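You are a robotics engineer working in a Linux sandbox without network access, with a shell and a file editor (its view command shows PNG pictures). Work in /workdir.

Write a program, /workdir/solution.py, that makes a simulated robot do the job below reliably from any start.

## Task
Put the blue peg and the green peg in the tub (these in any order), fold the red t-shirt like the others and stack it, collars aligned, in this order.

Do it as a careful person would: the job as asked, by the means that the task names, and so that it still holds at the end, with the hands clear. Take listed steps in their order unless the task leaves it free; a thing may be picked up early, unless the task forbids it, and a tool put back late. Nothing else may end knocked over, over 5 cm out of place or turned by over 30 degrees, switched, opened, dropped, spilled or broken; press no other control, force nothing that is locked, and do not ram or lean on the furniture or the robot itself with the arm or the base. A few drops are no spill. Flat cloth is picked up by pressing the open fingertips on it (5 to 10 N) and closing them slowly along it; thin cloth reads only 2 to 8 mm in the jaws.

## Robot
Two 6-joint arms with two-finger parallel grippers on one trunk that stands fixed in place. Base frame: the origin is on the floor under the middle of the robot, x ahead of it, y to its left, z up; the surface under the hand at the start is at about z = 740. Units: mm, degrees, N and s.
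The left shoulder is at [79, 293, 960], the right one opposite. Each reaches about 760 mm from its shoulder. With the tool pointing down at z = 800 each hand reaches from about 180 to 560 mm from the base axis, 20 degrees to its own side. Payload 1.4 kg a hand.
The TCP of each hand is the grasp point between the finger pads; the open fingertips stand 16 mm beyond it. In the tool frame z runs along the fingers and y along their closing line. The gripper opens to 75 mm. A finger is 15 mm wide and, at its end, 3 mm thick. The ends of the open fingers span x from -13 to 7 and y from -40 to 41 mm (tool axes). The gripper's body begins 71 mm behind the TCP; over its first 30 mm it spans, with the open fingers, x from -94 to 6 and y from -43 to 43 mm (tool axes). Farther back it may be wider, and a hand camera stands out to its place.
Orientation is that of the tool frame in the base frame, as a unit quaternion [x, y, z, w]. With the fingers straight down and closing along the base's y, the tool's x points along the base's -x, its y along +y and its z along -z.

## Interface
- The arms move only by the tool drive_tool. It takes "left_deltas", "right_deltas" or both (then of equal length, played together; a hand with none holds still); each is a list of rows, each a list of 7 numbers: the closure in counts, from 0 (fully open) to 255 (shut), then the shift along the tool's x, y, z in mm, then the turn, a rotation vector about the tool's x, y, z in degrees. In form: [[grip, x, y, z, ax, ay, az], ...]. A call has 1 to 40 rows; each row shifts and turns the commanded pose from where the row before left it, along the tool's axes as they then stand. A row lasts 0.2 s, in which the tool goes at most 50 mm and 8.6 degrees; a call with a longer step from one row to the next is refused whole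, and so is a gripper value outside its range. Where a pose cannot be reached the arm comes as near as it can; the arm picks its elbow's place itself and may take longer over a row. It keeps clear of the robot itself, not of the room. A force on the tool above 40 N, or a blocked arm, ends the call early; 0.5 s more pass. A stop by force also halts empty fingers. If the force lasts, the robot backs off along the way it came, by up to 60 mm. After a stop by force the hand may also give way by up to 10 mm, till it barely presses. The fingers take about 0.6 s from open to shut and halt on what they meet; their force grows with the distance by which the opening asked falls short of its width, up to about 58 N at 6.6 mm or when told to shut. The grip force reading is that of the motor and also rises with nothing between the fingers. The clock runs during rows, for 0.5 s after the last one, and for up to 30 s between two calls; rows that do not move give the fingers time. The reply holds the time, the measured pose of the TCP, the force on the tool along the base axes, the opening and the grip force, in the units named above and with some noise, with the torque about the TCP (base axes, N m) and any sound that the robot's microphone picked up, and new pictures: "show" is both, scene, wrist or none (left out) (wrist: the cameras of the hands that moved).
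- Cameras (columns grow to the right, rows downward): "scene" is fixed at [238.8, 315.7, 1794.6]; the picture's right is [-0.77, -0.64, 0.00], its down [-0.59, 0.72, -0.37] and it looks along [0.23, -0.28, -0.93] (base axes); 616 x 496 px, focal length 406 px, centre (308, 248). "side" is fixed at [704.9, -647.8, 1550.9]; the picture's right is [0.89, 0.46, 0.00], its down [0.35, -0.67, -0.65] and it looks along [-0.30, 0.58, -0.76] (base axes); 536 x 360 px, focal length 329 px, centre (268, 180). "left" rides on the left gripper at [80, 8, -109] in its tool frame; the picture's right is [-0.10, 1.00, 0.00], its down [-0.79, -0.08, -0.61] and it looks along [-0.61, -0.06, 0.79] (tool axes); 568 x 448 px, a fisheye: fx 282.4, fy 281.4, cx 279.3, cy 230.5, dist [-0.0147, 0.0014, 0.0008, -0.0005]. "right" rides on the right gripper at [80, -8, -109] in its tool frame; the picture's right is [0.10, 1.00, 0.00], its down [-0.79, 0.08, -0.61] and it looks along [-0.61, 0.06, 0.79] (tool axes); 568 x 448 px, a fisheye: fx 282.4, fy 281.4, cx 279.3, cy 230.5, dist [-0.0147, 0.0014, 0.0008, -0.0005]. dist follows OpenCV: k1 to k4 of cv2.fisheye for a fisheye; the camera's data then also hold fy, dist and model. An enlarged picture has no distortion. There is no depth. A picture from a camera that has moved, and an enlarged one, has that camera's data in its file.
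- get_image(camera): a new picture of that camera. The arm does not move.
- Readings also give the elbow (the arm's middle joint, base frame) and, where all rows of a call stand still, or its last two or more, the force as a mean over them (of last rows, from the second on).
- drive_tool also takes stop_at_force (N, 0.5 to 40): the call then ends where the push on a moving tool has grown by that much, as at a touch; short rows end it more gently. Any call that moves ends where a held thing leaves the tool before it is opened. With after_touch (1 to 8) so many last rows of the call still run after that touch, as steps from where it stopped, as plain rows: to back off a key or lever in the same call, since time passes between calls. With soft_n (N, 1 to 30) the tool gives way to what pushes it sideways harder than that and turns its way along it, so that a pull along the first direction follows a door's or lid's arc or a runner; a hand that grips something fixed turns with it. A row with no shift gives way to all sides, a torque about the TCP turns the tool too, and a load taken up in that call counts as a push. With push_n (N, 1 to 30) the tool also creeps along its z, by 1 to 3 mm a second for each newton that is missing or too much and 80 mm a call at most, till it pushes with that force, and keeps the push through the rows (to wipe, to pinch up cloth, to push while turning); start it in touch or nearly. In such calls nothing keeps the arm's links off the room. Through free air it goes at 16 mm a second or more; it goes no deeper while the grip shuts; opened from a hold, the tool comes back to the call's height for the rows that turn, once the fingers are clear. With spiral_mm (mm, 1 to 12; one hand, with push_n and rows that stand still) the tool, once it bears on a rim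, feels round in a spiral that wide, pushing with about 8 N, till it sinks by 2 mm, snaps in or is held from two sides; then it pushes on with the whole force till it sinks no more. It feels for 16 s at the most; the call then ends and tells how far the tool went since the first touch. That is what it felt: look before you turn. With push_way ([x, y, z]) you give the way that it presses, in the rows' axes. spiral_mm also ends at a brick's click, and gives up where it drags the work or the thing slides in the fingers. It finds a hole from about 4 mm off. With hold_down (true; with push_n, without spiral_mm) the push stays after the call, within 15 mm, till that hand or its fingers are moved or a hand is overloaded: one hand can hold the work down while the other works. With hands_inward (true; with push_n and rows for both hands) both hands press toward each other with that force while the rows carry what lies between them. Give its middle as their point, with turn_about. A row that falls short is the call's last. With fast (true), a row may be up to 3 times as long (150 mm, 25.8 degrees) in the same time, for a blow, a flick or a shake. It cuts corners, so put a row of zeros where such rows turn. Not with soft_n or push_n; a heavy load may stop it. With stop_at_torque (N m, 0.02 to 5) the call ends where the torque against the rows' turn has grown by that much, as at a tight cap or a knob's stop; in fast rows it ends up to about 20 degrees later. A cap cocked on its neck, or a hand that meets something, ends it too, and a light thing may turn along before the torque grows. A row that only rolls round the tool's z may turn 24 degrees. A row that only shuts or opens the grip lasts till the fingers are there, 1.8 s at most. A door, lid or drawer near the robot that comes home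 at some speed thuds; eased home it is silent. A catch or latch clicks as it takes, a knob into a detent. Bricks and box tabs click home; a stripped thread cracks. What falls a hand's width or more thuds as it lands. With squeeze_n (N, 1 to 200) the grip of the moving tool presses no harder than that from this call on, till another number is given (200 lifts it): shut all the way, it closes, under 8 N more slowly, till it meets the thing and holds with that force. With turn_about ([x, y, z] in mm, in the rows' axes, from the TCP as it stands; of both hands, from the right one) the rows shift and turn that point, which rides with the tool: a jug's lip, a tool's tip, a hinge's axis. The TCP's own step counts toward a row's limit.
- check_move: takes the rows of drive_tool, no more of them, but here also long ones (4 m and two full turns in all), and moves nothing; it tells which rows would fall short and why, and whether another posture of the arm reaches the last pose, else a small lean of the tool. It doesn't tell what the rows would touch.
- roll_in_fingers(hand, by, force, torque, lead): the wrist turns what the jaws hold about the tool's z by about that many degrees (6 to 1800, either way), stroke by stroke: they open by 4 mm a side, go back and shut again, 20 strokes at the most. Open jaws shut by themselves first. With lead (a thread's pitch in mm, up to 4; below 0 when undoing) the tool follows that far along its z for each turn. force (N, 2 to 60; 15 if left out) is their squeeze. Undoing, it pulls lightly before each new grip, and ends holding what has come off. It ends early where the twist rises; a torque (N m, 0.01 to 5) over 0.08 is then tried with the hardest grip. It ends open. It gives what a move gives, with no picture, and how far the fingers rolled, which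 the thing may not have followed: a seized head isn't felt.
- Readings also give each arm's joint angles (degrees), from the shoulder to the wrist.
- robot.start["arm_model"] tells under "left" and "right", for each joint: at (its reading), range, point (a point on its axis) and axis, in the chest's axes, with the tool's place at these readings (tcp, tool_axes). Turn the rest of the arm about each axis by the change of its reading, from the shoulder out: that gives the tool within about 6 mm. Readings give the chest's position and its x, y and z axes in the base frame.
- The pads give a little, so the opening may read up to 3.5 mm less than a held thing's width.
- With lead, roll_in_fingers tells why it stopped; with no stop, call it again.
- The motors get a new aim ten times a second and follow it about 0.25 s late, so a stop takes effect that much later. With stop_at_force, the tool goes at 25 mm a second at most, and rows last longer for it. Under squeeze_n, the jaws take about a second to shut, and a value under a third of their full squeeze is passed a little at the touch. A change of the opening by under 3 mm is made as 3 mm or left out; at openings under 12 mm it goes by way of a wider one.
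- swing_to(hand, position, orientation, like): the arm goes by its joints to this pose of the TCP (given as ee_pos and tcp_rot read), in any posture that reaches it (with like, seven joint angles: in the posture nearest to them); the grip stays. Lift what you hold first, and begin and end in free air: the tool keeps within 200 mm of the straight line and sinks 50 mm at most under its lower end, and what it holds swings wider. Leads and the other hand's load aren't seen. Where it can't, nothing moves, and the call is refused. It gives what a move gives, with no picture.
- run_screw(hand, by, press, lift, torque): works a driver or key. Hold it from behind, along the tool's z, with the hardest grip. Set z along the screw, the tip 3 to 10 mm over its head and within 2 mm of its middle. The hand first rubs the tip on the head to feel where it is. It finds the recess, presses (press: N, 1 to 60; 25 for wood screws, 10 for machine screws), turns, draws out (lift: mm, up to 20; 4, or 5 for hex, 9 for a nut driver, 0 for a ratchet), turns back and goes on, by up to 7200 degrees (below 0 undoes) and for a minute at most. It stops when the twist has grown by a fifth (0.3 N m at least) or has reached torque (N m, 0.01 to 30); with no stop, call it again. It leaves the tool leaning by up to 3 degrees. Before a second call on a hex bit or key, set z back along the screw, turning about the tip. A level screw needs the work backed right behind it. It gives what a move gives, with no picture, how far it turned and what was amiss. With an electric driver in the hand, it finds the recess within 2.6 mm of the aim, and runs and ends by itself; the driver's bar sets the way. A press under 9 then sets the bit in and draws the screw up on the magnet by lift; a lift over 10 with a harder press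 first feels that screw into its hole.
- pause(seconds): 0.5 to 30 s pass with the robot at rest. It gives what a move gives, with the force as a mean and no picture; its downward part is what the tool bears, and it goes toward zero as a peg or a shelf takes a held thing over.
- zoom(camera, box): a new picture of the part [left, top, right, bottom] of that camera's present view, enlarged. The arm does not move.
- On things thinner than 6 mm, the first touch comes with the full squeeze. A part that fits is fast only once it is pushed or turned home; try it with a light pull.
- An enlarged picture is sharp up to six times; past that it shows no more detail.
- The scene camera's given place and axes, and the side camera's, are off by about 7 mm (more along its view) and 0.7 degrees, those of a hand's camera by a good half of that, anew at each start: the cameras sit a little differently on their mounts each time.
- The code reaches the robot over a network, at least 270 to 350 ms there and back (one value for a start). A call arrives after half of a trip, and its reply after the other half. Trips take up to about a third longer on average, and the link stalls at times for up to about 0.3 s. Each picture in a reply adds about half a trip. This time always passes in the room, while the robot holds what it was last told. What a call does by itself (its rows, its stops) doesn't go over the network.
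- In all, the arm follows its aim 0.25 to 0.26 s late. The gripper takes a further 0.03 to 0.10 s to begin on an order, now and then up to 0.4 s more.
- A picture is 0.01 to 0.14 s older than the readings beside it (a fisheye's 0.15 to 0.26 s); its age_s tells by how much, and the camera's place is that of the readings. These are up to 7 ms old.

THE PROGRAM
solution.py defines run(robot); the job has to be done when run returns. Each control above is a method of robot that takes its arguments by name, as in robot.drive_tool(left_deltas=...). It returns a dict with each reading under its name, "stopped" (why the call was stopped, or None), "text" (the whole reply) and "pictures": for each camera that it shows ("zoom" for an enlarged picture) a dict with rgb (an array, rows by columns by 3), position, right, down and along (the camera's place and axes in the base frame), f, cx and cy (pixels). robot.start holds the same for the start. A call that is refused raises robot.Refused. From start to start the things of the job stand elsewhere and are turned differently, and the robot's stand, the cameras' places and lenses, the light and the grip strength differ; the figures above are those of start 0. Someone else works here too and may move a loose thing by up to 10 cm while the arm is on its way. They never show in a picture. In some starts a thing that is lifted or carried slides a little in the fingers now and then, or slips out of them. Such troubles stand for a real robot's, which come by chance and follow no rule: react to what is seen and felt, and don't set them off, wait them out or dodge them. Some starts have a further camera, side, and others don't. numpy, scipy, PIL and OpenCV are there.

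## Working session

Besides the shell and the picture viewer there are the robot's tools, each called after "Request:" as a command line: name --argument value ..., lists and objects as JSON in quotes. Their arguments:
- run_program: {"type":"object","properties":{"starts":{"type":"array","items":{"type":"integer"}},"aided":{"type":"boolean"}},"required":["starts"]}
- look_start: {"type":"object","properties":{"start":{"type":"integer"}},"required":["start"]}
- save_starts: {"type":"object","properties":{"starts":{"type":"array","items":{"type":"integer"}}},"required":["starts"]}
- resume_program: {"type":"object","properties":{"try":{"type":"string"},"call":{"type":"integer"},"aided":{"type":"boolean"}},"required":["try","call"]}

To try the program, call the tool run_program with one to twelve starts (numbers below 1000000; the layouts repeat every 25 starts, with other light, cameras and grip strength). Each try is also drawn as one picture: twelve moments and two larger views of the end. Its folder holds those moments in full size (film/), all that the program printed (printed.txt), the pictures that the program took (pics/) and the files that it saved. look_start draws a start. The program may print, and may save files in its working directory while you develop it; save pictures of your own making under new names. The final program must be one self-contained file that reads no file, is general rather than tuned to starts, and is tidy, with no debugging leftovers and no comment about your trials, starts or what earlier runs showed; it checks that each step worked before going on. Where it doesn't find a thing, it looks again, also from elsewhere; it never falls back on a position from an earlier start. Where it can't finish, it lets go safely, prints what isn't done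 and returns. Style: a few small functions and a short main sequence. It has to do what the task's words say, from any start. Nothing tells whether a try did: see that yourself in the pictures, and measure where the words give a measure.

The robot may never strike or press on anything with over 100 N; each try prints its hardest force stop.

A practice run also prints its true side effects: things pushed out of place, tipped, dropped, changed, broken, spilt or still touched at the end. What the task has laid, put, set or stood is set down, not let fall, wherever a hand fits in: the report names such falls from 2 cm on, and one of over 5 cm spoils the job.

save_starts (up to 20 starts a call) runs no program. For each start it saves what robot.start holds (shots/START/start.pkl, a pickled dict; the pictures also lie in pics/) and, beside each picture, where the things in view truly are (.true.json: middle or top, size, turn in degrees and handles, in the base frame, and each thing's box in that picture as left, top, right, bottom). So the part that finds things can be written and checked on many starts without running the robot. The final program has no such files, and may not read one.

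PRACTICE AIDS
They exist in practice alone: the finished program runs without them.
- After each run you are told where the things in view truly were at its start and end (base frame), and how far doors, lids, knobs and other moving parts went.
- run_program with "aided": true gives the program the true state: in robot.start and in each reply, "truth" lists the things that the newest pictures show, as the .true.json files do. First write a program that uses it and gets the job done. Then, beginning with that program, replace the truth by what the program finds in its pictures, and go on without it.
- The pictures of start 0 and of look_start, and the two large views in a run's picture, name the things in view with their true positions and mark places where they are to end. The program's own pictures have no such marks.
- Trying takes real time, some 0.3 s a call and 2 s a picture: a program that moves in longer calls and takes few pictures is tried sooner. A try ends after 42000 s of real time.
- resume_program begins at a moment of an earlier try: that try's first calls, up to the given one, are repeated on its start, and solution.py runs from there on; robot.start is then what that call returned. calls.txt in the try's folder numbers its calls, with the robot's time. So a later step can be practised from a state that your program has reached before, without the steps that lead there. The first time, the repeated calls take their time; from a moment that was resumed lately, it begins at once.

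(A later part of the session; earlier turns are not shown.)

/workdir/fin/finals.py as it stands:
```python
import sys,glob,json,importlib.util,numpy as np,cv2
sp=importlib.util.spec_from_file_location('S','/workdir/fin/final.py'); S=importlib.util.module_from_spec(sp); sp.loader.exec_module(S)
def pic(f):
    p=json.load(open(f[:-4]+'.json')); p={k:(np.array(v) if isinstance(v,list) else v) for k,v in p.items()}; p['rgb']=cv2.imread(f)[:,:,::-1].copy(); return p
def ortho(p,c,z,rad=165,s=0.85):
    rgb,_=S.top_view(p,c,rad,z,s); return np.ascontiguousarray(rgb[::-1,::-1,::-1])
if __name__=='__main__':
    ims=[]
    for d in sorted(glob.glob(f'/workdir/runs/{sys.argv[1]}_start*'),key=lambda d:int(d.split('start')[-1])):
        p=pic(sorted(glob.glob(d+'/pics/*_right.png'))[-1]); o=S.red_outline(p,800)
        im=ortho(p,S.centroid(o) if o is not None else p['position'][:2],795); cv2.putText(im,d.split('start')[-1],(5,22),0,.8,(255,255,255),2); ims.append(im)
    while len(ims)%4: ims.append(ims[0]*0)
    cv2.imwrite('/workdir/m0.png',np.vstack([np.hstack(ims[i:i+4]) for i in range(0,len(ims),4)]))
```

Request:
run_program --starts '[300,301,302,303,304,305,306,307,308,309,310,311]' --aided false

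```text
start 300: the program ran to its end; ended at 413 s after 177 calls; force stops 0; side effects: none; picture: runs/038_start300/film.png
truly, at the start (base frame, mm): blue peg middle [430.0, 394.0, 747.0], turned -41.0 degrees; peg tub top [601.0, -387.0, 744.0], turned -83.0 degrees; green peg middle [560.0, 404.0, 747.0], turned -52.0 degrees; red t-shirt middle [444.0, 15.0, 742.0], its own corners (two of the hem, then the upper outer ends) [[677.0, 179.0, 742.0], [674.0, -154.0, 742.0], [326.0, -236.0, 743.0], [332.0, 269.0, 743.0]], the middle of its top edge [241.0, 17.0, 742.0], 100% lying open; folded yellow t-shirt middle [339.0, -402.0, 771.0], turned -86.0 degrees; black key stem middle [370.0, 795.0, 764.0], turned -90.0 degrees; folded blue t-shirt middle [352.0, -407.0, 750.0], turned -89.0 degrees; brass contact rail middle [435.0, 777.0, 755.0], turned -90.0 degrees; black key stem middle [370.0, 830.0, 764.0], turned -90.0 degrees
truly, at the end (base frame, mm): blue peg middle [616.0, -379.0, 751.0], turned 78.0 degrees; peg tub top [601.0, -387.0, 744.0], turned -83.0 degrees; green peg middle [612.0, -386.0, 766.0], turned 82.0 degrees; red t-shirt middle [329.0, -409.0, 796.0], its own corners (two of the hem, then the upper outer ends) [[388.0, -411.0, 788.0], [353.0, -396.0, 789.0], [372.0, -353.0, 800.0], [386.0, -369.0, 793.0]], the middle of its top edge [450.0, -412.0, 783.0], 27% lying open; white test lead middle [312.0, -664.0, 743.0]; folded yellow t-shirt middle [338.0, -400.0, 771.0], turned -87.0 degrees; red test lead middle [312.0, -766.0, 743.0]; folded blue t-shirt middle [350.0, -406.0, 750.0], turned -89.0 degrees; white test plug middle [430.0, -640.0, 746.0], turned -90.0 degrees; white test plug middle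 [430.0, -688.0, 746.0], turned -90.0 degrees; brass contact rail middle [435.0, 777.0, 755.0], turned -90.0 degrees; red test plug middle [430.0, -742.0, 746.0], turned -90.0 degrees; red test plug middle [430.0, -790.0, 746.0], turned -90.0 degrees
done: blue peg into the tub
done: green peg into the tub
done: fold the red t-shirt
overhang at the crease, right, collar and left edges (mm): [  3.   7.  17. -12.]
done: stack it neatly

start 301: the program ran to its end; ended at 461 s after 195 calls; force stops 0; side effects: none; picture: runs/038_start301/film.png
truly, at the start (base frame, mm): blue peg middle [649.0, 306.0, 747.0], turned 142.0 degrees; peg tub top [574.0, -357.0, 744.0], turned -56.0 degrees; green peg middle [241.0, 252.0, 747.0], turned -48.0 degrees; red t-shirt middle [401.0, -35.0, 742.0], its own corners (two of the hem, then the upper outer ends) [[621.0, 146.0, 742.0], [643.0, -186.0, 742.0], [303.0, -295.0, 743.0], [269.0, 209.0, 743.0]], the middle of its top edge [199.0, -49.0, 742.0], 100% lying open; black key stem middle [320.0, 745.0, 764.0], turned -90.0 degrees; brass contact rail middle [385.0, 727.0, 755.0], turned -90.0 degrees; folded yellow t-shirt middle [276.0, -421.0, 771.0], turned -91.0 degrees; black key stem middle [320.0, 780.0, 764.0], turned -90.0 degrees; folded blue t-shirt middle [287.0, -430.0, 750.0], turned -93.0 degrees; black key stem middle [320.0, 815.0, 764.0], turned -90.0 degrees; tub middle [574.0, -357.0, 765.0], turned -56.0 degrees; black key stem middle [320.0, 850.0, 764.0], turned -90.0 degrees
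truly, at the end (base frame, mm): blue peg middle [581.0, -349.0, 751.0], turned -81.0 degrees; peg tub top [574.0, -357.0, 744.0], turned -56.0 degrees; green peg middle [585.0, -349.0, 766.0], turned 104.0 degrees; red t-shirt middle [282.0, -405.0, 794.0], its own corners (two of the hem, then the upper outer ends) [[360.0, -382.0, 786.0], [341.0, -434.0, 790.0], [329.0, -353.0, 793.0], [316.0, -468.0, 795.0]], the middle of its top edge [396.0, -405.0, 768.0], 26% lying open; white test lead middle [262.0, -714.0, 743.0]; folded yellow t-shirt middle [276.0, -420.0, 771.0], turned -90.0 degrees; folded blue t-shirt middle [287.0, -429.0, 750.0], turned -93.0 degrees; red test lead middle [262.0, -816.0, 743.0]; white test plug middle [380.0, -690.0, 746.0], turned -90.0 degrees; brass contact rail middle [385.0, 727.0, 755.0], turned -90.0 degrees; white test plug middle [380.0, -738.0, 746.0], turned -90.0 degrees; red test plug middle [380.0, -792.0, 746.0], turned -90.0 degrees
done: blue peg into the tub
done: green peg into the tub
done: fold the red t-shirt
overhang at the crease, right, collar and left edges (mm): [-20.  -9.  21.  14.]
done: stack it neatly

start 302: the program ran to its end; ended at 432 s after 186 calls; force stops 0; side effects: none; picture: runs/038_start302/film.png
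truly, at the start (base frame, mm): blue peg middle [598.0, 302.0, 747.0], turned 85.0 degrees; peg tub top [533.0, -441.0, 744.0], turned -75.0 degrees; green peg middle [237.0, 354.0, 747.0], turned -130.0 degrees; red t-shirt middle [393.0, -10.0, 742.0], its own corners (two of the hem, then the upper outer ends) [[602.0, 184.0, 742.0], [643.0, -146.0, 742.0], [310.0, -274.0, 743.0], [248.0, 226.0, 743.0]], the middle of its top edge [192.0, -35.0, 742.0], 100% lying open; folded yellow t-shirt middle [298.0, -392.0, 771.0], turned -87.0 degrees; folded blue t-shirt middle [310.0, -398.0, 750.0], turned -89.0 degrees; black key stem middle [320.0, 795.0, 764.0], turned -90.0 degrees; brass contact rail middle [385.0, 777.0, 755.0], turned -90.0 degrees; black key stem middle [320.0, 830.0, 764.0], turned -90.0 degrees; tub middle [533.0, -441.0, 765.0], turned -75.0 degrees
truly, at the end (base frame, mm): blue peg middle [536.0, -438.0, 751.0], turned -91.0 degrees; peg tub top [533.0, -441.0, 744.0], turned -75.0 degrees; green peg middle [538.0, -435.0, 766.0], turned 96.0 degrees; red t-shirt middle [290.0, -391.0, 796.0], its own corners (two of the hem, then the upper outer ends) [[347.0, -360.0, 787.0], [341.0, -375.0, 790.0], [326.0, -331.0, 812.0], [307.0, -326.0, 794.0]], the middle of its top edge [409.0, -386.0, 783.0], 26% lying open; white test lead middle [262.0, -664.0, 743.0]; red test lead middle [262.0, -766.0, 743.0]; folded yellow t-shirt middle [298.0, -393.0, 771.0], turned -87.0 degrees; folded blue t-shirt middle [310.0, -398.0, 750.0], turned -89.0 degrees; white test plug middle [380.0, -640.0, 746.0], turned -90.0 degrees; black key stem middle [320.0, 795.0, 764.0], turned -90.0 degrees; white test plug middle [380.0, -688.0, 746.0],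 turned -90.0 degrees; black key stem middle [320.0, 830.0, 764.0], turned -90.0 degrees; red test plug middle [380.0, -742.0, 746.0], turned -90.0 degrees; brass contact rail middle [385.0, 777.0, 755.0], turned -90.0 degrees; red test plug middle [380.0, -790.0, 746.0], turned -90.0 degrees; brown test plug middle [381.0, -844.0, 746.0], turned -90.0 degrees
done: blue peg into the tub
done: green peg into the tub
done: fold the red t-shirt
overhang at the crease, right, collar and left edges (mm): [ 1. -3. 12. -3.]
done: stack it neatly

start 303: the program ran to its end; ended at 468 s after 202 calls; force stops 0; side effects: none; picture: runs/038_start303/film.png
truly, at the start (base frame, mm): blue peg middle [470.0, 269.0, 747.0], turned -137.0 degrees; peg tub top [647.0, -342.0, 744.0], turned -73.0 degrees; green peg middle [444.0, 348.0, 747.0], turned 159.0 degrees; red t-shirt middle [440.0, -22.0, 742.0], its own corners (two of the hem, then the upper outer ends) [[661.0, 158.0, 742.0], [681.0, -174.0, 742.0], [341.0, -281.0, 743.0], [309.0, 222.0, 743.0]], the middle of its top edge [238.0, -35.0, 742.0], 100% lying open; black key stem middle [370.0, 795.0, 764.0], turned -90.0 degrees; folded yellow t-shirt middle [355.0, -392.0, 771.0], turned -70.0 degrees; brass contact rail middle [435.0, 777.0, 755.0], turned -90.0 degrees; folded blue t-shirt middle [368.0, -393.0, 750.0], turned -73.0 degrees; black key stem middle [370.0, 830.0, 764.0], turned -90.0 degrees
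truly, at the end (base frame, mm): blue peg middle [658.0, -331.0, 751.0], turned 102.0 degrees; peg tub top [647.0, -342.0, 744.0], turned -73.0 degrees; green peg middle [668.0, -335.0, 766.0], turned 82.0 degrees; red t-shirt middle [351.0, -391.0, 794.0], its own corners (two of the hem, then the upper outer ends) [[412.0, -369.0, 793.0], [416.0, -415.0, 790.0], [433.0, -410.0, 783.0], [394.0, -417.0, 804.0]], the middle of its top edge [460.0, -347.0, 781.0], 29% lying open; white test lead middle [312.0, -664.0, 743.0]; red test lead middle [312.0, -766.0, 743.0]; folded yellow t-shirt middle [355.0, -390.0, 771.0], turned -71.0 degrees; folded blue t-shirt middle [367.0, -391.0, 750.0], turned -74.0 degrees; white test plug middle [430.0, -640.0, 746.0], turned -90.0 degrees; white test plug middle [430.0, -688.0, 746.0], turned -90.0 degrees; red test plug middle [430.0, -742.0, 746.0], turned -90.0 degrees; red test plug middle [430.0, -790.0, 746.0], turned -90.0 degrees
done: blue peg into the tub
trouble: the peg is not in the jaws
done: green peg into the tub
done: fold the red t-shirt
overhang at the crease, right, collar and left edges (mm): [-2.  5. 10. 11.]
done: stack it neatly

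start 304: the program ran to its end; ended at 442 s after 186 calls; force stops 0; side effects: none; picture: runs/038_start304/film.png
truly, at the start (base frame, mm): blue peg middle [359.0, 389.0, 747.0], turned 166.0 degrees; peg tub top [543.0, -225.0, 744.0], turned -98.0 degrees; green peg middle [628.0, 434.0, 747.0], turned 84.0 degrees; red t-shirt middle [408.0, 96.0, 742.0], its own corners (two of the hem, then the upper outer ends) [[624.0, 283.0, 742.0], [653.0, -49.0, 742.0], [316.0, -165.0, 743.0], [271.0, 338.0, 743.0]], the middle of its top edge [206.0, 78.0, 742.0], 100% lying open; folded yellow t-shirt middle [289.0, -352.0, 771.0], turned -80.0 degrees; folded blue t-shirt middle [302.0, -351.0, 750.0], turned -83.0 degrees; tub middle [543.0, -225.0, 765.0], turned -98.0 degrees
truly, at the end (base frame, mm): blue peg middle [542.0, -232.0, 751.0], turned 83.0 degrees; peg tub top [543.0, -225.0, 744.0], turned -98.0 degrees; green peg middle [541.0, -226.0, 766.0], turned 83.0 degrees; red t-shirt middle [283.0, -362.0, 795.0], its own corners (two of the hem, then the upper outer ends) [[348.0, -332.0, 792.0], [333.0, -338.0, 789.0], [319.0, -331.0, 809.0], [325.0, -303.0, 790.0]], the middle of its top edge [399.0, -351.0, 783.0], 28% lying open; white test lead middle [262.0, -564.0, 743.0]; red test lead middle [262.0, -666.0, 743.0]; white test plug middle [380.0, -588.0, 746.0], turned -90.0 degrees; white test plug middle [380.0, -540.0, 746.0], turned -90.0 degrees; red test plug middle [380.0, -642.0, 746.0], turned -90.0 degrees; folded yellow t-shirt middle [286.0, -354.0, 771.0], turned -81.0 degrees; red test plug middle [380.0, -690.0, 746.0], turned -90.0 degrees; folded blue t-shirt middle [301.0, -353.0, 750.0],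 turned -83.0 degrees; brown test plug middle [381.0, -744.0, 746.0], turned -90.0 degrees; black key stem middle [320.0, 895.0, 764.0], turned -90.0 degrees; black key stem middle [320.0, 930.0, 764.0], turned -90.0 degrees; brass contact rail middle [385.0, 877.0, 755.0], turned -90.0 degrees
done: blue peg into the tub
done: green peg into the tub
done: fold the red t-shirt
overhang at the crease, right, collar and left edges (mm): [ 1. 13. 10. -3.]
done: stack it neatly

start 305: the program ran to its end; ended at 207 s after 87 calls; force stops 0; side effects: tee pile was pushed out of place; picture: runs/038_start305/film.png
truly, at the start (base frame, mm): blue peg middle [537.0, 463.0, 747.0], turned 66.0 degrees; peg tub top [570.0, -248.0, 744.0], turned -79.0 degrees; green peg middle [317.0, 401.0, 747.0], turned 105.0 degrees; red t-shirt middle [399.0, 103.0, 742.0], its own corners (two of the hem, then the upper outer ends) [[618.0, 285.0, 742.0], [641.0, -47.0, 742.0], [302.0, -157.0, 743.0], [267.0, 346.0, 743.0]], the middle of its top edge [197.0, 88.0, 742.0], 100% lying open; folded yellow t-shirt middle [272.0, -333.0, 771.0], turned -92.0 degrees; folded blue t-shirt middle [282.0, -344.0, 750.0], turned -95.0 degrees; tub middle [570.0, -248.0, 765.0], turned -79.0 degrees; black key stem middle [320.0, 895.0, 764.0], turned -90.0 degrees
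truly, at the end (base frame, mm): blue peg middle [584.0, -252.0, 751.0], turned -127.0 degrees; peg tub top [594.0, -269.0, 744.0], turned -100.0 degrees; green peg middle [604.0, -281.0, 751.0], turned 64.0 degrees; red t-shirt middle [419.0, -173.0, 751.0], its own corners (two of the hem, then the upper outer ends) [[552.0, 15.0, 742.0], [597.0, -196.0, 742.0], [332.0, -277.0, 741.0], [233.0, -36.0, 741.0]], the middle of its top edge [281.0, -223.0, 747.0], 57% lying open; white test lead middle [262.0, -564.0, 743.0]; red test lead middle [262.0, -666.0, 743.0]; folded yellow t-shirt middle [213.0, -348.0, 771.0], turned -81.0 degrees; folded blue t-shirt middle [227.0, -348.0, 750.0], turned -83.0 degrees; white test plug middle [380.0, -588.0, 746.0], turned -90.0 degrees; red test plug middle [380.0, -642.0, 746.0], turned -90.0 degrees; white test plug middle [380.0, -540.0, 746.0], turned -90.0 degrees; red test plug middle [380.0, -690.0, 746.0], turned -90.0 degrees; brown test plug middle [381.0, -744.0, 746.0], turned -90.0 degrees; brass contact rail middle [385.0, 877.0, 755.0], turned -90.0 degrees
done: blue peg into the tub
done: green peg into the tub
trouble: the left hand cannot reach [ 313. -247.  800.]
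not done: fold the red t-shirt; stack it neatly

start 306: the program ran to its end; ended at 439 s after 186 calls; force stops 0; side effects: none; picture: runs/038_start306/film.png
truly, at the start (base frame, mm): blue peg middle [425.0, 323.0, 747.0], turned -173.0 degrees; peg tub top [632.0, -323.0, 744.0], turned -61.0 degrees; green peg middle [512.0, 251.0, 747.0], turned 17.0 degrees; red t-shirt middle [476.0, 21.0, 742.0], its own corners (two of the hem, then the upper outer ends) [[703.0, 193.0, 742.0], [711.0, -140.0, 742.0], [367.0, -234.0, 743.0], [355.0, 270.0, 743.0]], the middle of its top edge [273.0, 16.0, 742.0], 100% lying open; black key stem middle [370.0, 795.0, 764.0], turned -90.0 degrees; brass contact rail middle [435.0, 777.0, 755.0], turned -90.0 degrees; black key stem middle [370.0, 830.0, 764.0], turned -90.0 degrees; black key stem middle [370.0, 865.0, 764.0], turned -90.0 degrees; black key stem middle [370.0, 900.0, 764.0], turned -90.0 degrees; folded yellow t-shirt middle [347.0, -464.0, 771.0], turned -110.0 degrees; tub middle [632.0, -323.0, 765.0], turned -61.0 degrees; folded blue t-shirt middle [353.0, -472.0, 750.0], turned -113.0 degrees
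truly, at the end (base frame, mm): blue peg middle [648.0, -310.0, 751.0], turned 105.0 degrees; peg tub top [632.0, -323.0, 744.0], turned -61.0 degrees; green peg middle [643.0, -311.0, 766.0], turned -58.0 degrees; red t-shirt middle [339.0, -441.0, 796.0], its own corners (two of the hem, then the upper outer ends) [[393.0, -433.0, 787.0], [411.0, -465.0, 788.0], [393.0, -398.0, 809.0], [377.0, -395.0, 795.0]], the middle of its top edge [446.0, -472.0, 783.0], 25% lying open; white test lead middle [312.0, -664.0, 743.0]; folded yellow t-shirt middle [346.0, -460.0, 771.0], turned -110.0 degrees; red test lead middle [312.0, -766.0, 743.0]; folded blue t-shirt middle [352.0, -469.0, 750.0], turned -113.0 degrees; white test plug middle [430.0, -640.0, 746.0], turned -90.0 degrees; white test plug middle [430.0, -688.0, 746.0], turned -90.0 degrees; red test plug middle [430.0, -742.0, 746.0], turned -90.0 degrees; brass contact rail middle [435.0, 777.0, 755.0], turned -90.0 degrees; red test plug middle [430.0, -790.0, 746.0], turned -90.0 degrees
done: blue peg into the tub
done: green peg into the tub
done: fold the red t-shirt
overhang at the crease, right, collar and left edges (mm): [  5. -12.   1.  31.]
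trouble: the red t-shirt does not lie square on the pile
not done: stack it neatly

start 307: the program ran to its end; ended at 414 s after 186 calls; force stops 0; side effects: none; picture: runs/038_start307/film.png
truly, at the start (base frame, mm): blue peg middle [377.0, 379.0, 747.0], turned -91.0 degrees; peg tub top [577.0, -380.0, 744.0], turned -115.0 degrees; green peg middle [468.0, 396.0, 747.0], turned 31.0 degrees; red t-shirt middle [400.0, 54.0, 742.0], its own corners (two of the hem, then the upper outer ends) [[624.0, 231.0, 742.0], [639.0, -102.0, 742.0], [297.0, -204.0, 743.0], [274.0, 301.0, 743.0]], the middle of its top edge [197.0, 45.0, 742.0], 100% lying open; folded yellow t-shirt middle [319.0, -392.0, 771.0], turned -90.0 degrees; folded blue t-shirt middle [330.0, -400.0, 750.0], turned -92.0 degrees; black key stem middle [320.0, 845.0, 764.0], turned -90.0 degrees; brass contact rail middle [385.0, 827.0, 755.0], turned -90.0 degrees
truly, at the end (base frame, mm): blue peg middle [586.0, -389.0, 751.0], turned -105.0 degrees; peg tub top [577.0, -379.0, 744.0], turned -115.0 degrees; green peg middle [586.0, -386.0, 766.0], turned 86.0 degrees; red t-shirt middle [311.0, -394.0, 793.0], its own corners (two of the hem, then the upper outer ends) [[367.0, -363.0, 787.0], [377.0, -422.0, 790.0], [353.0, -355.0, 806.0], [344.0, -320.0, 792.0]], the middle of its top edge [432.0, -403.0, 783.0], 29% lying open; white test lead middle [262.0, -614.0, 743.0]; red test lead middle [262.0, -716.0, 743.0]; folded yellow t-shirt middle [319.0, -392.0, 771.0], turned -90.0 degrees; white test plug middle [380.0, -590.0, 746.0], turned -90.0 degrees; white test plug middle [380.0, -638.0, 746.0], turned -90.0 degrees; folded blue t-shirt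 middle [330.0, -400.0, 750.0], turned -92.0 degrees; red test plug middle [380.0, -692.0, 746.0], turned -90.0 degrees; red test plug middle [380.0, -740.0, 746.0], turned -90.0 degrees; brown test plug middle [381.0, -794.0, 746.0], turned -90.0 degrees; brass contact rail middle [385.0, 827.0, 755.0], turned -90.0 degrees
done: blue peg into the tub
done: green peg into the tub
done: fold the red t-shirt
overhang at the crease, right, collar and left edges (mm): [ 4. 13. 17.  9.]
done: stack it neatly

start 308: the program ran to its end; ended at 422 s after 177 calls; force stops 0; side effects: none; picture: runs/038_start308/film.png
truly, at the start (base frame, mm): blue peg middle [493.0, 428.0, 747.0], turned 6.0 degrees; peg tub top [552.0, -446.0, 744.0], turned -110.0 degrees; green peg middle [461.0, 305.0, 747.0], turned -68.0 degrees; red t-shirt middle [426.0, -4.0, 742.0], its own corners (two of the hem, then the upper outer ends) [[647.0, 176.0, 742.0], [667.0, -156.0, 742.0], [327.0, -263.0, 743.0], [296.0, 240.0, 743.0]], the middle of its top edge [223.0, -17.0, 742.0], 100% lying open; black key stem middle [320.0, 795.0, 764.0], turned -90.0 degrees; brass contact rail middle [385.0, 777.0, 755.0], turned -90.0 degrees; black key stem middle [320.0, 830.0, 764.0], turned -90.0 degrees; folded yellow t-shirt middle [291.0, -449.0, 771.0], turned -78.0 degrees; folded blue t-shirt middle [305.0, -448.0, 750.0], turned -80.0 degrees
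truly, at the end (base frame, mm): blue peg middle [557.0, -456.0, 751.0], turned -96.0 degrees; peg tub top [552.0, -446.0, 744.0], turned -110.0 degrees; green peg middle [558.0, -453.0, 766.0], turned -86.0 degrees; red t-shirt middle [289.0, -436.0, 794.0], its own corners (two of the hem, then the upper outer ends) [[349.0, -394.0, 792.0], [364.0, -433.0, 791.0], [294.0, -379.0, 800.0], [318.0, -362.0, 792.0]], the middle of its top edge [401.0, -411.0, 781.0], 27% lying open; white test lead middle [262.0, -664.0, 743.0]; folded yellow t-shirt middle [290.0, -445.0, 771.0], turned -77.0 degrees; folded blue t-shirt middle [303.0, -444.0, 750.0], turned -79.0 degrees; red test lead middle [262.0, -766.0, 743.0]; white test plug middle [380.0, -640.0, 746.0], turned -90.0 degrees; white test plug middle [380.0, -688.0, 746.0], turned -90.0 degrees; brass contact rail middle [385.0, 777.0, 755.0], turned -90.0 degrees; red test plug middle [380.0, -742.0, 746.0], turned -90.0 degrees; red test plug middle [380.0, -790.0, 746.0], turned -90.0 degrees; brown test plug middle [381.0, -844.0, 746.0], turned -90.0 degrees
done: blue peg into the tub
done: green peg into the tub
done: fold the red t-shirt
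overhang at the crease, right, collar and left edges (mm): [-12.  -7.  15.  14.]
done: stack it neatly

start 309: the program ran to its end; ended at 448 s after 196 calls; force stops 0; side effects: none; picture: runs/038_start309/film.png
truly, at the start (base frame, mm): blue peg middle [570.0, 273.0, 747.0], turned -163.0 degrees; peg tub top [615.0, -415.0, 744.0], turned -60.0 degrees; green peg middle [419.0, 371.0, 747.0], turned 84.0 degrees; red t-shirt middle [446.0, 11.0, 742.0], its own corners (two of the hem, then the upper outer ends) [[680.0, 174.0, 742.0], [675.0, -159.0, 742.0], [327.0, -239.0, 743.0], [335.0, 265.0, 743.0]], the middle of its top edge [243.0, 14.0, 742.0], 100% lying open; black key stem middle [370.0, 795.0, 764.0], turned -90.0 degrees; brass contact rail middle [435.0, 777.0, 755.0], turned -90.0 degrees; black key stem middle [370.0, 830.0, 764.0], turned -90.0 degrees; black key stem middle [370.0, 865.0, 764.0], turned -90.0 degrees; black key stem middle [370.0, 900.0, 764.0], turned -90.0 degrees; folded yellow t-shirt middle [311.0, -453.0, 771.0], turned -92.0 degrees; folded blue t-shirt middle [322.0, -463.0, 750.0], turned -94.0 degrees
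truly, at the end (base frame, mm): blue peg middle [633.0, -408.0, 753.0], turned 106.0 degrees; peg tub top [615.0, -415.0, 744.0], turned -60.0 degrees; green peg middle [608.0, -411.0, 753.0], turned -75.0 degrees; red t-shirt middle [299.0, -448.0, 796.0], its own corners (two of the hem, then the upper outer ends) [[378.0, -427.0, 790.0], [374.0, -464.0, 786.0], [352.0, -403.0, 808.0], [347.0, -401.0, 792.0]], the middle of its top edge [408.0, -444.0, 784.0], 25% lying open; white test lead middle [312.0, -664.0, 743.0]; folded yellow t-shirt middle [311.0, -452.0, 771.0], turned -92.0 degrees; folded blue t-shirt middle [321.0, -462.0, 750.0], turned -94.0 degrees; red test lead middle [312.0, -766.0, 743.0]; black key stem middle [370.0, 795.0, 764.0], turned -90.0 degrees; white test plug middle [430.0, -640.0, 746.0], turned -90.0 degrees; black key stem middle [370.0, 830.0, 764.0], turned -90.0 degrees; white test plug middle [430.0, -688.0, 746.0], turned -90.0 degrees; black key stem middle [370.0, 865.0, 764.0], turned -90.0 degrees; red test plug middle [430.0, -742.0, 746.0], turned -90.0 degrees; brass contact rail middle [435.0, 777.0, 755.0], turned -90.0 degrees
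trouble: stopped in row 5 (left hand): the held thing left the tool; the commanded pose is now the measured one
done: blue peg into the tub
done: green peg into the tub
done: fold the red t-shirt
overhang at the crease, right, collar and left edges (mm): [4. 1. 1. 6.]
done: stack it neatly

start 310: the program ran to its end; ended at 426 s after 188 calls; force stops 0; side effects: none; picture: runs/038_start310/film.png
truly, at the start (base frame, mm): blue peg middle [411.0, 264.0, 747.0], turned 144.0 degrees; peg tub top [611.0, -296.0, 744.0], turned -98.0 degrees; green peg middle [559.0, 330.0, 747.0], turned 132.0 degrees; red t-shirt middle [453.0, 11.0, 742.0], its own corners (two of the hem, then the upper outer ends) [[663.0, 204.0, 742.0], [702.0, -127.0, 742.0], [368.0, -253.0, 743.0], [309.0, 249.0, 743.0]], the middle of its top edge [252.0, -12.0, 742.0], 100% lying open; folded yellow t-shirt middle [342.0, -431.0, 771.0], turned -84.0 degrees; folded blue t-shirt middle [356.0, -434.0, 750.0], turned -86.0 degrees; tub middle [611.0, -296.0, 765.0], turned -98.0 degrees; black key stem middle [370.0, 795.0, 764.0], turned -90.0 degrees; brass contact rail middle [435.0, 777.0, 755.0], turned -90.0 degrees; black key stem middle [370.0, 830.0, 764.0], turned -90.0 degrees
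truly, at the end (base frame, mm): blue peg middle [633.0, -301.0, 751.0], turned 92.0 degrees; peg tub top [611.0, -296.0, 744.0], turned -98.0 degrees; green peg middle [610.0, -299.0, 753.0], turned 87.0 degrees; red t-shirt middle [334.0, -425.0, 796.0], its own corners (two of the hem, then the upper outer ends) [[396.0, -387.0, 791.0], [413.0, -430.0, 793.0], [365.0, -369.0, 805.0], [341.0, -349.0, 798.0]], the middle of its top edge [446.0, -415.0, 783.0], 25% lying open; white test lead middle [312.0, -664.0, 743.0]; folded yellow t-shirt middle [339.0, -425.0, 771.0], turned -85.0 degrees; red test lead middle [312.0, -766.0, 743.0]; folded blue t-shirt middle [353.0, -429.0, 750.0], turned -88.0 degrees; white test plug middle [430.0, -640.0, 746.0], turned -90.0 degrees; white test plug middle [430.0, -688.0, 746.0], turned -90.0 degrees; red test plug middle [430.0, -742.0, 746.0], turned -90.0 degrees; red test plug middle [430.0, -790.0, 746.0], turned -90.0 degrees
done: blue peg into the tub
done: green peg into the tub
done: fold the red t-shirt
overhang at the crease, right, collar and left edges (mm): [-2. -7. 10.  3.]
done: stack it neatly

start 311: the program ran to its end; ended at 460 s after 194 calls; force stops 0; side effects: blue peg was let fall 3 cm into its place; picture: runs/038_start311/film.png
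truly, at the start (base frame, mm): blue peg middle [496.0, 265.0, 747.0], turned 33.0 degrees; peg tub top [700.0, -394.0, 744.0], turned -102.0 degrees; green peg middle [516.0, 401.0, 747.0], turned 175.0 degrees; red t-shirt middle [473.0, 36.0, 742.0], its own corners (two of the hem, then the upper outer ends) [[696.0, 214.0, 742.0], [713.0, -119.0, 742.0], [371.0, -222.0, 743.0], [345.0, 282.0, 743.0]], the middle of its top edge [270.0, 25.0, 742.0], 100% lying open; folded yellow t-shirt middle [327.0, -391.0, 771.0], turned -79.0 degrees; black key stem middle [370.0, 795.0, 764.0], turned -90.0 degrees; folded blue t-shirt middle [340.0, -390.0, 750.0], turned -82.0 degrees; brass contact rail middle [435.0, 777.0, 755.0], turned -90.0 degrees; black key stem middle [370.0, 830.0, 764.0], turned -90.0 degrees
truly, at the end (base frame, mm): blue peg middle [719.0, -403.0, 751.0], turned 86.0 degrees; peg tub top [700.0, -394.0, 744.0], turned -102.0 degrees; green peg middle [675.0, -402.0, 751.0], turned 85.0 degrees; red t-shirt middle [315.0, -391.0, 793.0], its own corners (two of the hem, then the upper outer ends) [[370.0, -357.0, 789.0], [370.0, -389.0, 790.0], [324.0, -356.0, 795.0], [409.0, -396.0, 783.0]], the middle of its top edge [438.0, -394.0, 783.0], 29% lying open; white test lead middle [312.0, -664.0, 743.0]; red test lead middle [312.0, -766.0, 743.0]; folded yellow t-shirt middle [323.0, -389.0, 771.0], turned -81.0 degrees; folded blue t-shirt middle [338.0, -388.0, 750.0], turned -83.0 degrees; white test plug middle [430.0, -640.0, 746.0], turned -90.0 degrees; white test plug middle [430.0, -688.0, 746.0], turned -90.0 degrees; red test plug middle [430.0, -742.0, 746.0], turned -90.0 degrees; red test plug middle [430.0, -790.0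, 746.0], turned -90.0 degrees
done: blue peg into the tub
done: green peg into the tub
done: fold the red t-shirt
overhang at the crease, right, collar and left edges (mm): [ 8. 12. 13.  0.]
done: stack it neatly
```

```bash
cd /workdir/fin; python3 measure.py 038; cut -c1-150 ../runs/038_start305/calls.txt | tail -42; ls ../runs/038_start305/pics | tail -20
```

```text
300 pile [220. 182.] red [242. 179.] over rear/right/front/left [  5.   8.  17. -11.] yaw -4 L [80. 76. 71. 72. 69. 71.] R [87. 94. 99. 97. 98. 99.]
301 pile [218. 180.] red [222. 186.] over rear/right/front/left [-18.  -8.  22.  14.] yaw 2 L [ 98. 102. 103. 104. 103. 102.] R [38. 73. 71. 80. 82. 69.]
302 pile [215. 177.] red [230. 171.] over rear/right/front/left [ 1. -1. 14. -5.] yaw 2 L [70. 69. 70. 82. 76. 80.] R [84. 87. 87. 84. 86. 87.]
303 pile [217. 178.] red [226. 195.] over rear/right/front/left [-1.  6. 10. 11.] yaw -3 L [ 95. 100.  99.  98.  98.  99.] R [78. 83. 90. 93. 93. 95.]
304 pile [224. 189.] red [237. 203.] over rear/right/front/left [ 4. 16.  9. -2.] yaw -2 L [92. 90. 80. 79. 82. 70.] R [ 99. 100. 105. 105. 108. 110.]
305 no view
306 pile [213. 177.] red [222. 198.] over rear/right/front/left [  3. -11.   5.  32.] yaw 9 L [ 78.  84. 106. 118. 108. 112.] R [74. 73. 71. 67. 64. 63.]
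307 pile [211. 174.] red [232. 198.] over rear/right/front/left [ 3. 14. 18. 10.] yaw -1 L [85. 85. 91. 94. 94. 75.] R [ 91.  97.  97.  99. 101.  99.]
308 pile [217. 179.] red [221. 188.] over rear/right/front/left [-10.  -7.  14.  15.] yaw 1 L [ 93. 102. 105. 103. 102. 102.] R [74. 81. 83. 82. 80. 75.]
309 pile [220. 179.] red [227. 188.] over rear/right/front/left [4. 4. 3. 5.] yaw 1 L [79. 78. 78. 86. 89. 94.] R [89. 87. 92. 93. 93. 94.]
310 pile [217. 179.] red [227. 177.] over rear/right/front/left [-0. -5. 11.  3.] yaw 3 L [75. 72. 75. 89. 92. 87.] R [77. 81. 81. 85. 85. 84.]
311 pile [219. 179.] red [241. 192.] over rear/right/front/left [ 8. 12. 14.  2.] yaw -3 L [89. 90. 90. 83. 83. 87.] R [ 85.  95.  94.  97. 101. 100.]
46 111.1 s swing_to
47 111.5 s zoom
48 112.1 s zoom
49 115.9 s swing_to
50 119.7 s drive_tool
51 122.2 s drive_tool
52 126.7 s drive_tool
53 128.4 s drive_tool
54 133.7 s drive_tool
55 136.3 s drive_tool
56 138.1 s drive_tool
57 139.3 s drive_tool
58 141.6 s swing_to
59 141.8 s zoom
60 142.5 s zoom
61 147.0 s swing_to
62 149.0 s drive_tool
63 151.4 s drive_tool
64 156.2 s drive_tool
65 158.0 s drive_tool
66 164.0 s drive_tool
67 164.8 s zoom
68 167.4 s drive_tool
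69 170.1 s drive_tool
70 171.7 s drive_tool
71 173.6 s drive_tool
72 175.7 s swing_to
73 176.1 s zoom
74 178.1 s swing_to
75 181.9 s drive_tool
76 183.8 s swing_to
77 184.1 s zoom
78 184.6 s zoom
79 187.2 s swing_to
80 189.1 s swing_to
81 192.1 s drive_tool
82 194.6 s drive_tool
83 200.2 s drive_tool
84 201.7 s drive_tool
85 204.3 s swing_to
86 206.3 s swing_to
87 206.6 s zoom
082_zoom.json
082_zoom.png
084_right.json
084_right.png
090_right.json
090_right.png
091_zoom.json
091_zoom.png
096_right.json
096_right.png
098_zoom.json
098_zoom.png
101_right.json
101_right.png
103_zoom.json
103_zoom.png
104_zoom.json
104_zoom.png
115_zoom.json
115_zoom.png
```

View /workdir/runs/038_start305/film.png

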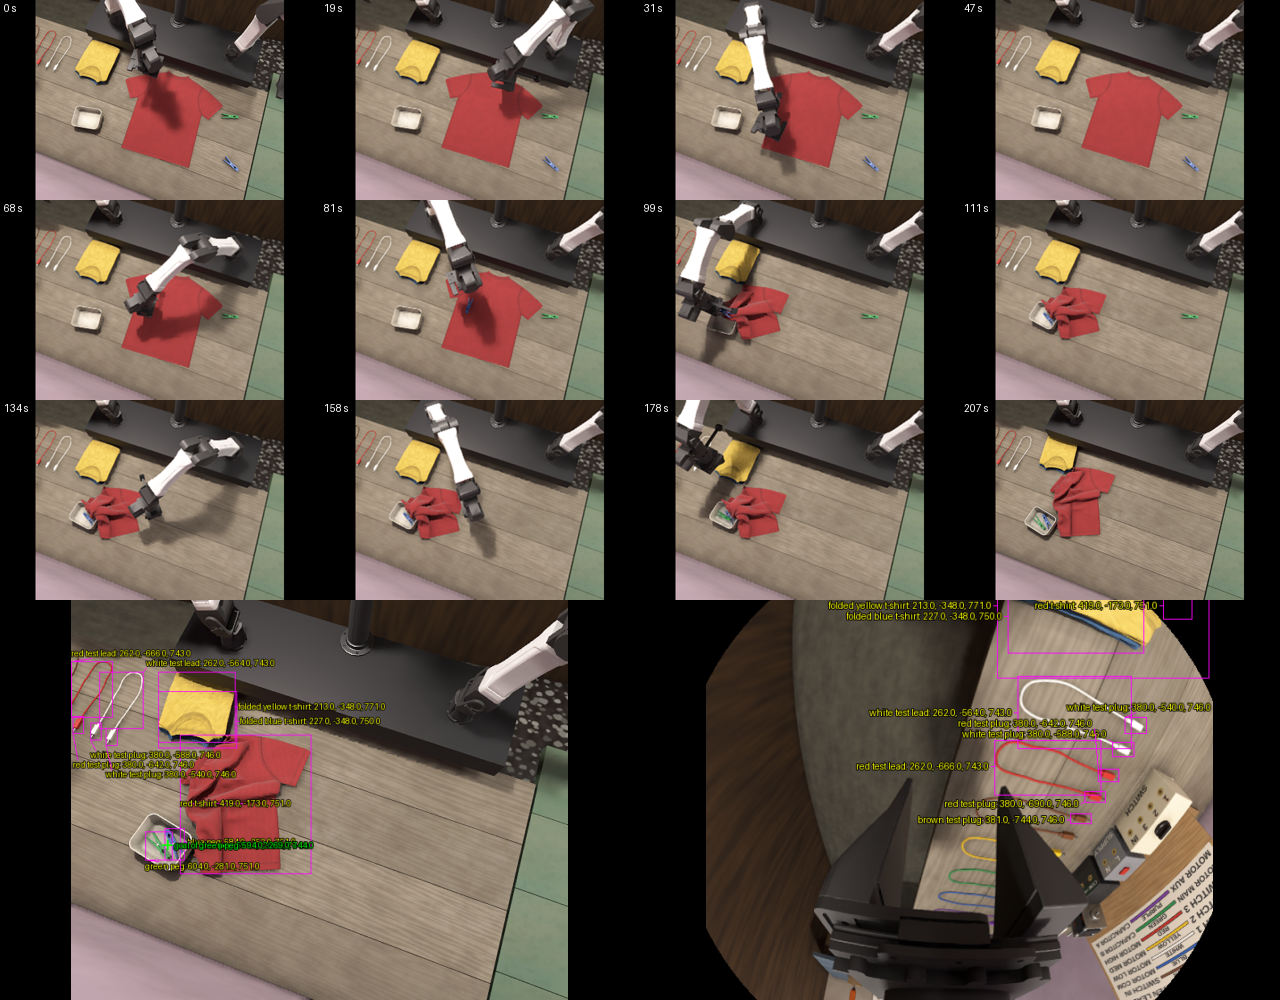

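```bash
cd /workdir/runs/038_start305; sed -n 22,46p calls.txt | tr '\n' ';'; ls pics | grep png | tr '\n' ' '; python3 - <<'E'
import cv2,glob,numpy as np
fs=[f for f in sorted(glob.glob('pics/*.png')) if 45<=int(f[5:8])<=66]
print(fs)
ims=[]
for f in fs[:8]:
    im=cv2.resize(cv2.imread(f),(480,380)); cv2.putText(im,f[5:],(5,22),0,.7,(255,255,255),2); ims.append(im)
while len(ims)%4: ims.append(ims[0]*0)
cv2.imwrite('/workdir/m1.png',np.vstack([np.hstack(ims[i:i+4]) for i in range(0,len(ims),4)]))
E
```

```text
22 46.6 s zoom;23 50.4 s swing_to;24 53.4 s drive_tool;25 56.0 s drive_tool;26 60.4 s drive_tool;27 62.3 s drive_tool;28 67.7 s drive_tool;29 70.2 s drive_tool;30 72.0 s drive_tool;31 73.3 s drive_tool;32 75.6 s swing_to;33 75.9 s zoom;34 76.5 s zoom;35 80.8 s swing_to;36 83.4 s drive_tool;37 85.8 s drive_tool;38 90.0 s drive_tool;39 91.7 s drive_tool;40 98.5 s drive_tool;41 99.2 s zoom;42 102.6 s drive_tool;43 105.2 s drive_tool;44 107.2 s drive_tool;45 109.0 s drive_tool;46 111.1 s swing_to;000_left.png 000_right.png 000_scene.png 000_side.png 003_zoom.png 004_zoom.png 007_left.png 008_left.png 009_left.png 011_left.png 012_left.png 014_left.png 018_right.png 019_right.png 021_right.png 022_right.png 024_right.png 025_right.png 028_zoom.png 029_zoom.png 032_left.png 045_zoom.png 046_zoom.png 049_right.png 055_right.png 057_zoom.png 062_right.png 065_zoom.png 066_zoom.png 068_left.png 081_zoom.png 082_zoom.png 084_right.png 090_right.png 091_zoom.png 096_right.png 098_zoom.png 101_right.png 103_zoom.png 104_zoom.png 115_zoom.png ['pics/045_zoom.png', 'pics/046_zoom.png', 'pics/049_right.png', 'pics/055_right.png', 'pics/057_zoom.png', 'pics/062_right.png', 'pics/065_zoom.png', 'pics/066_zoom.png']
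```

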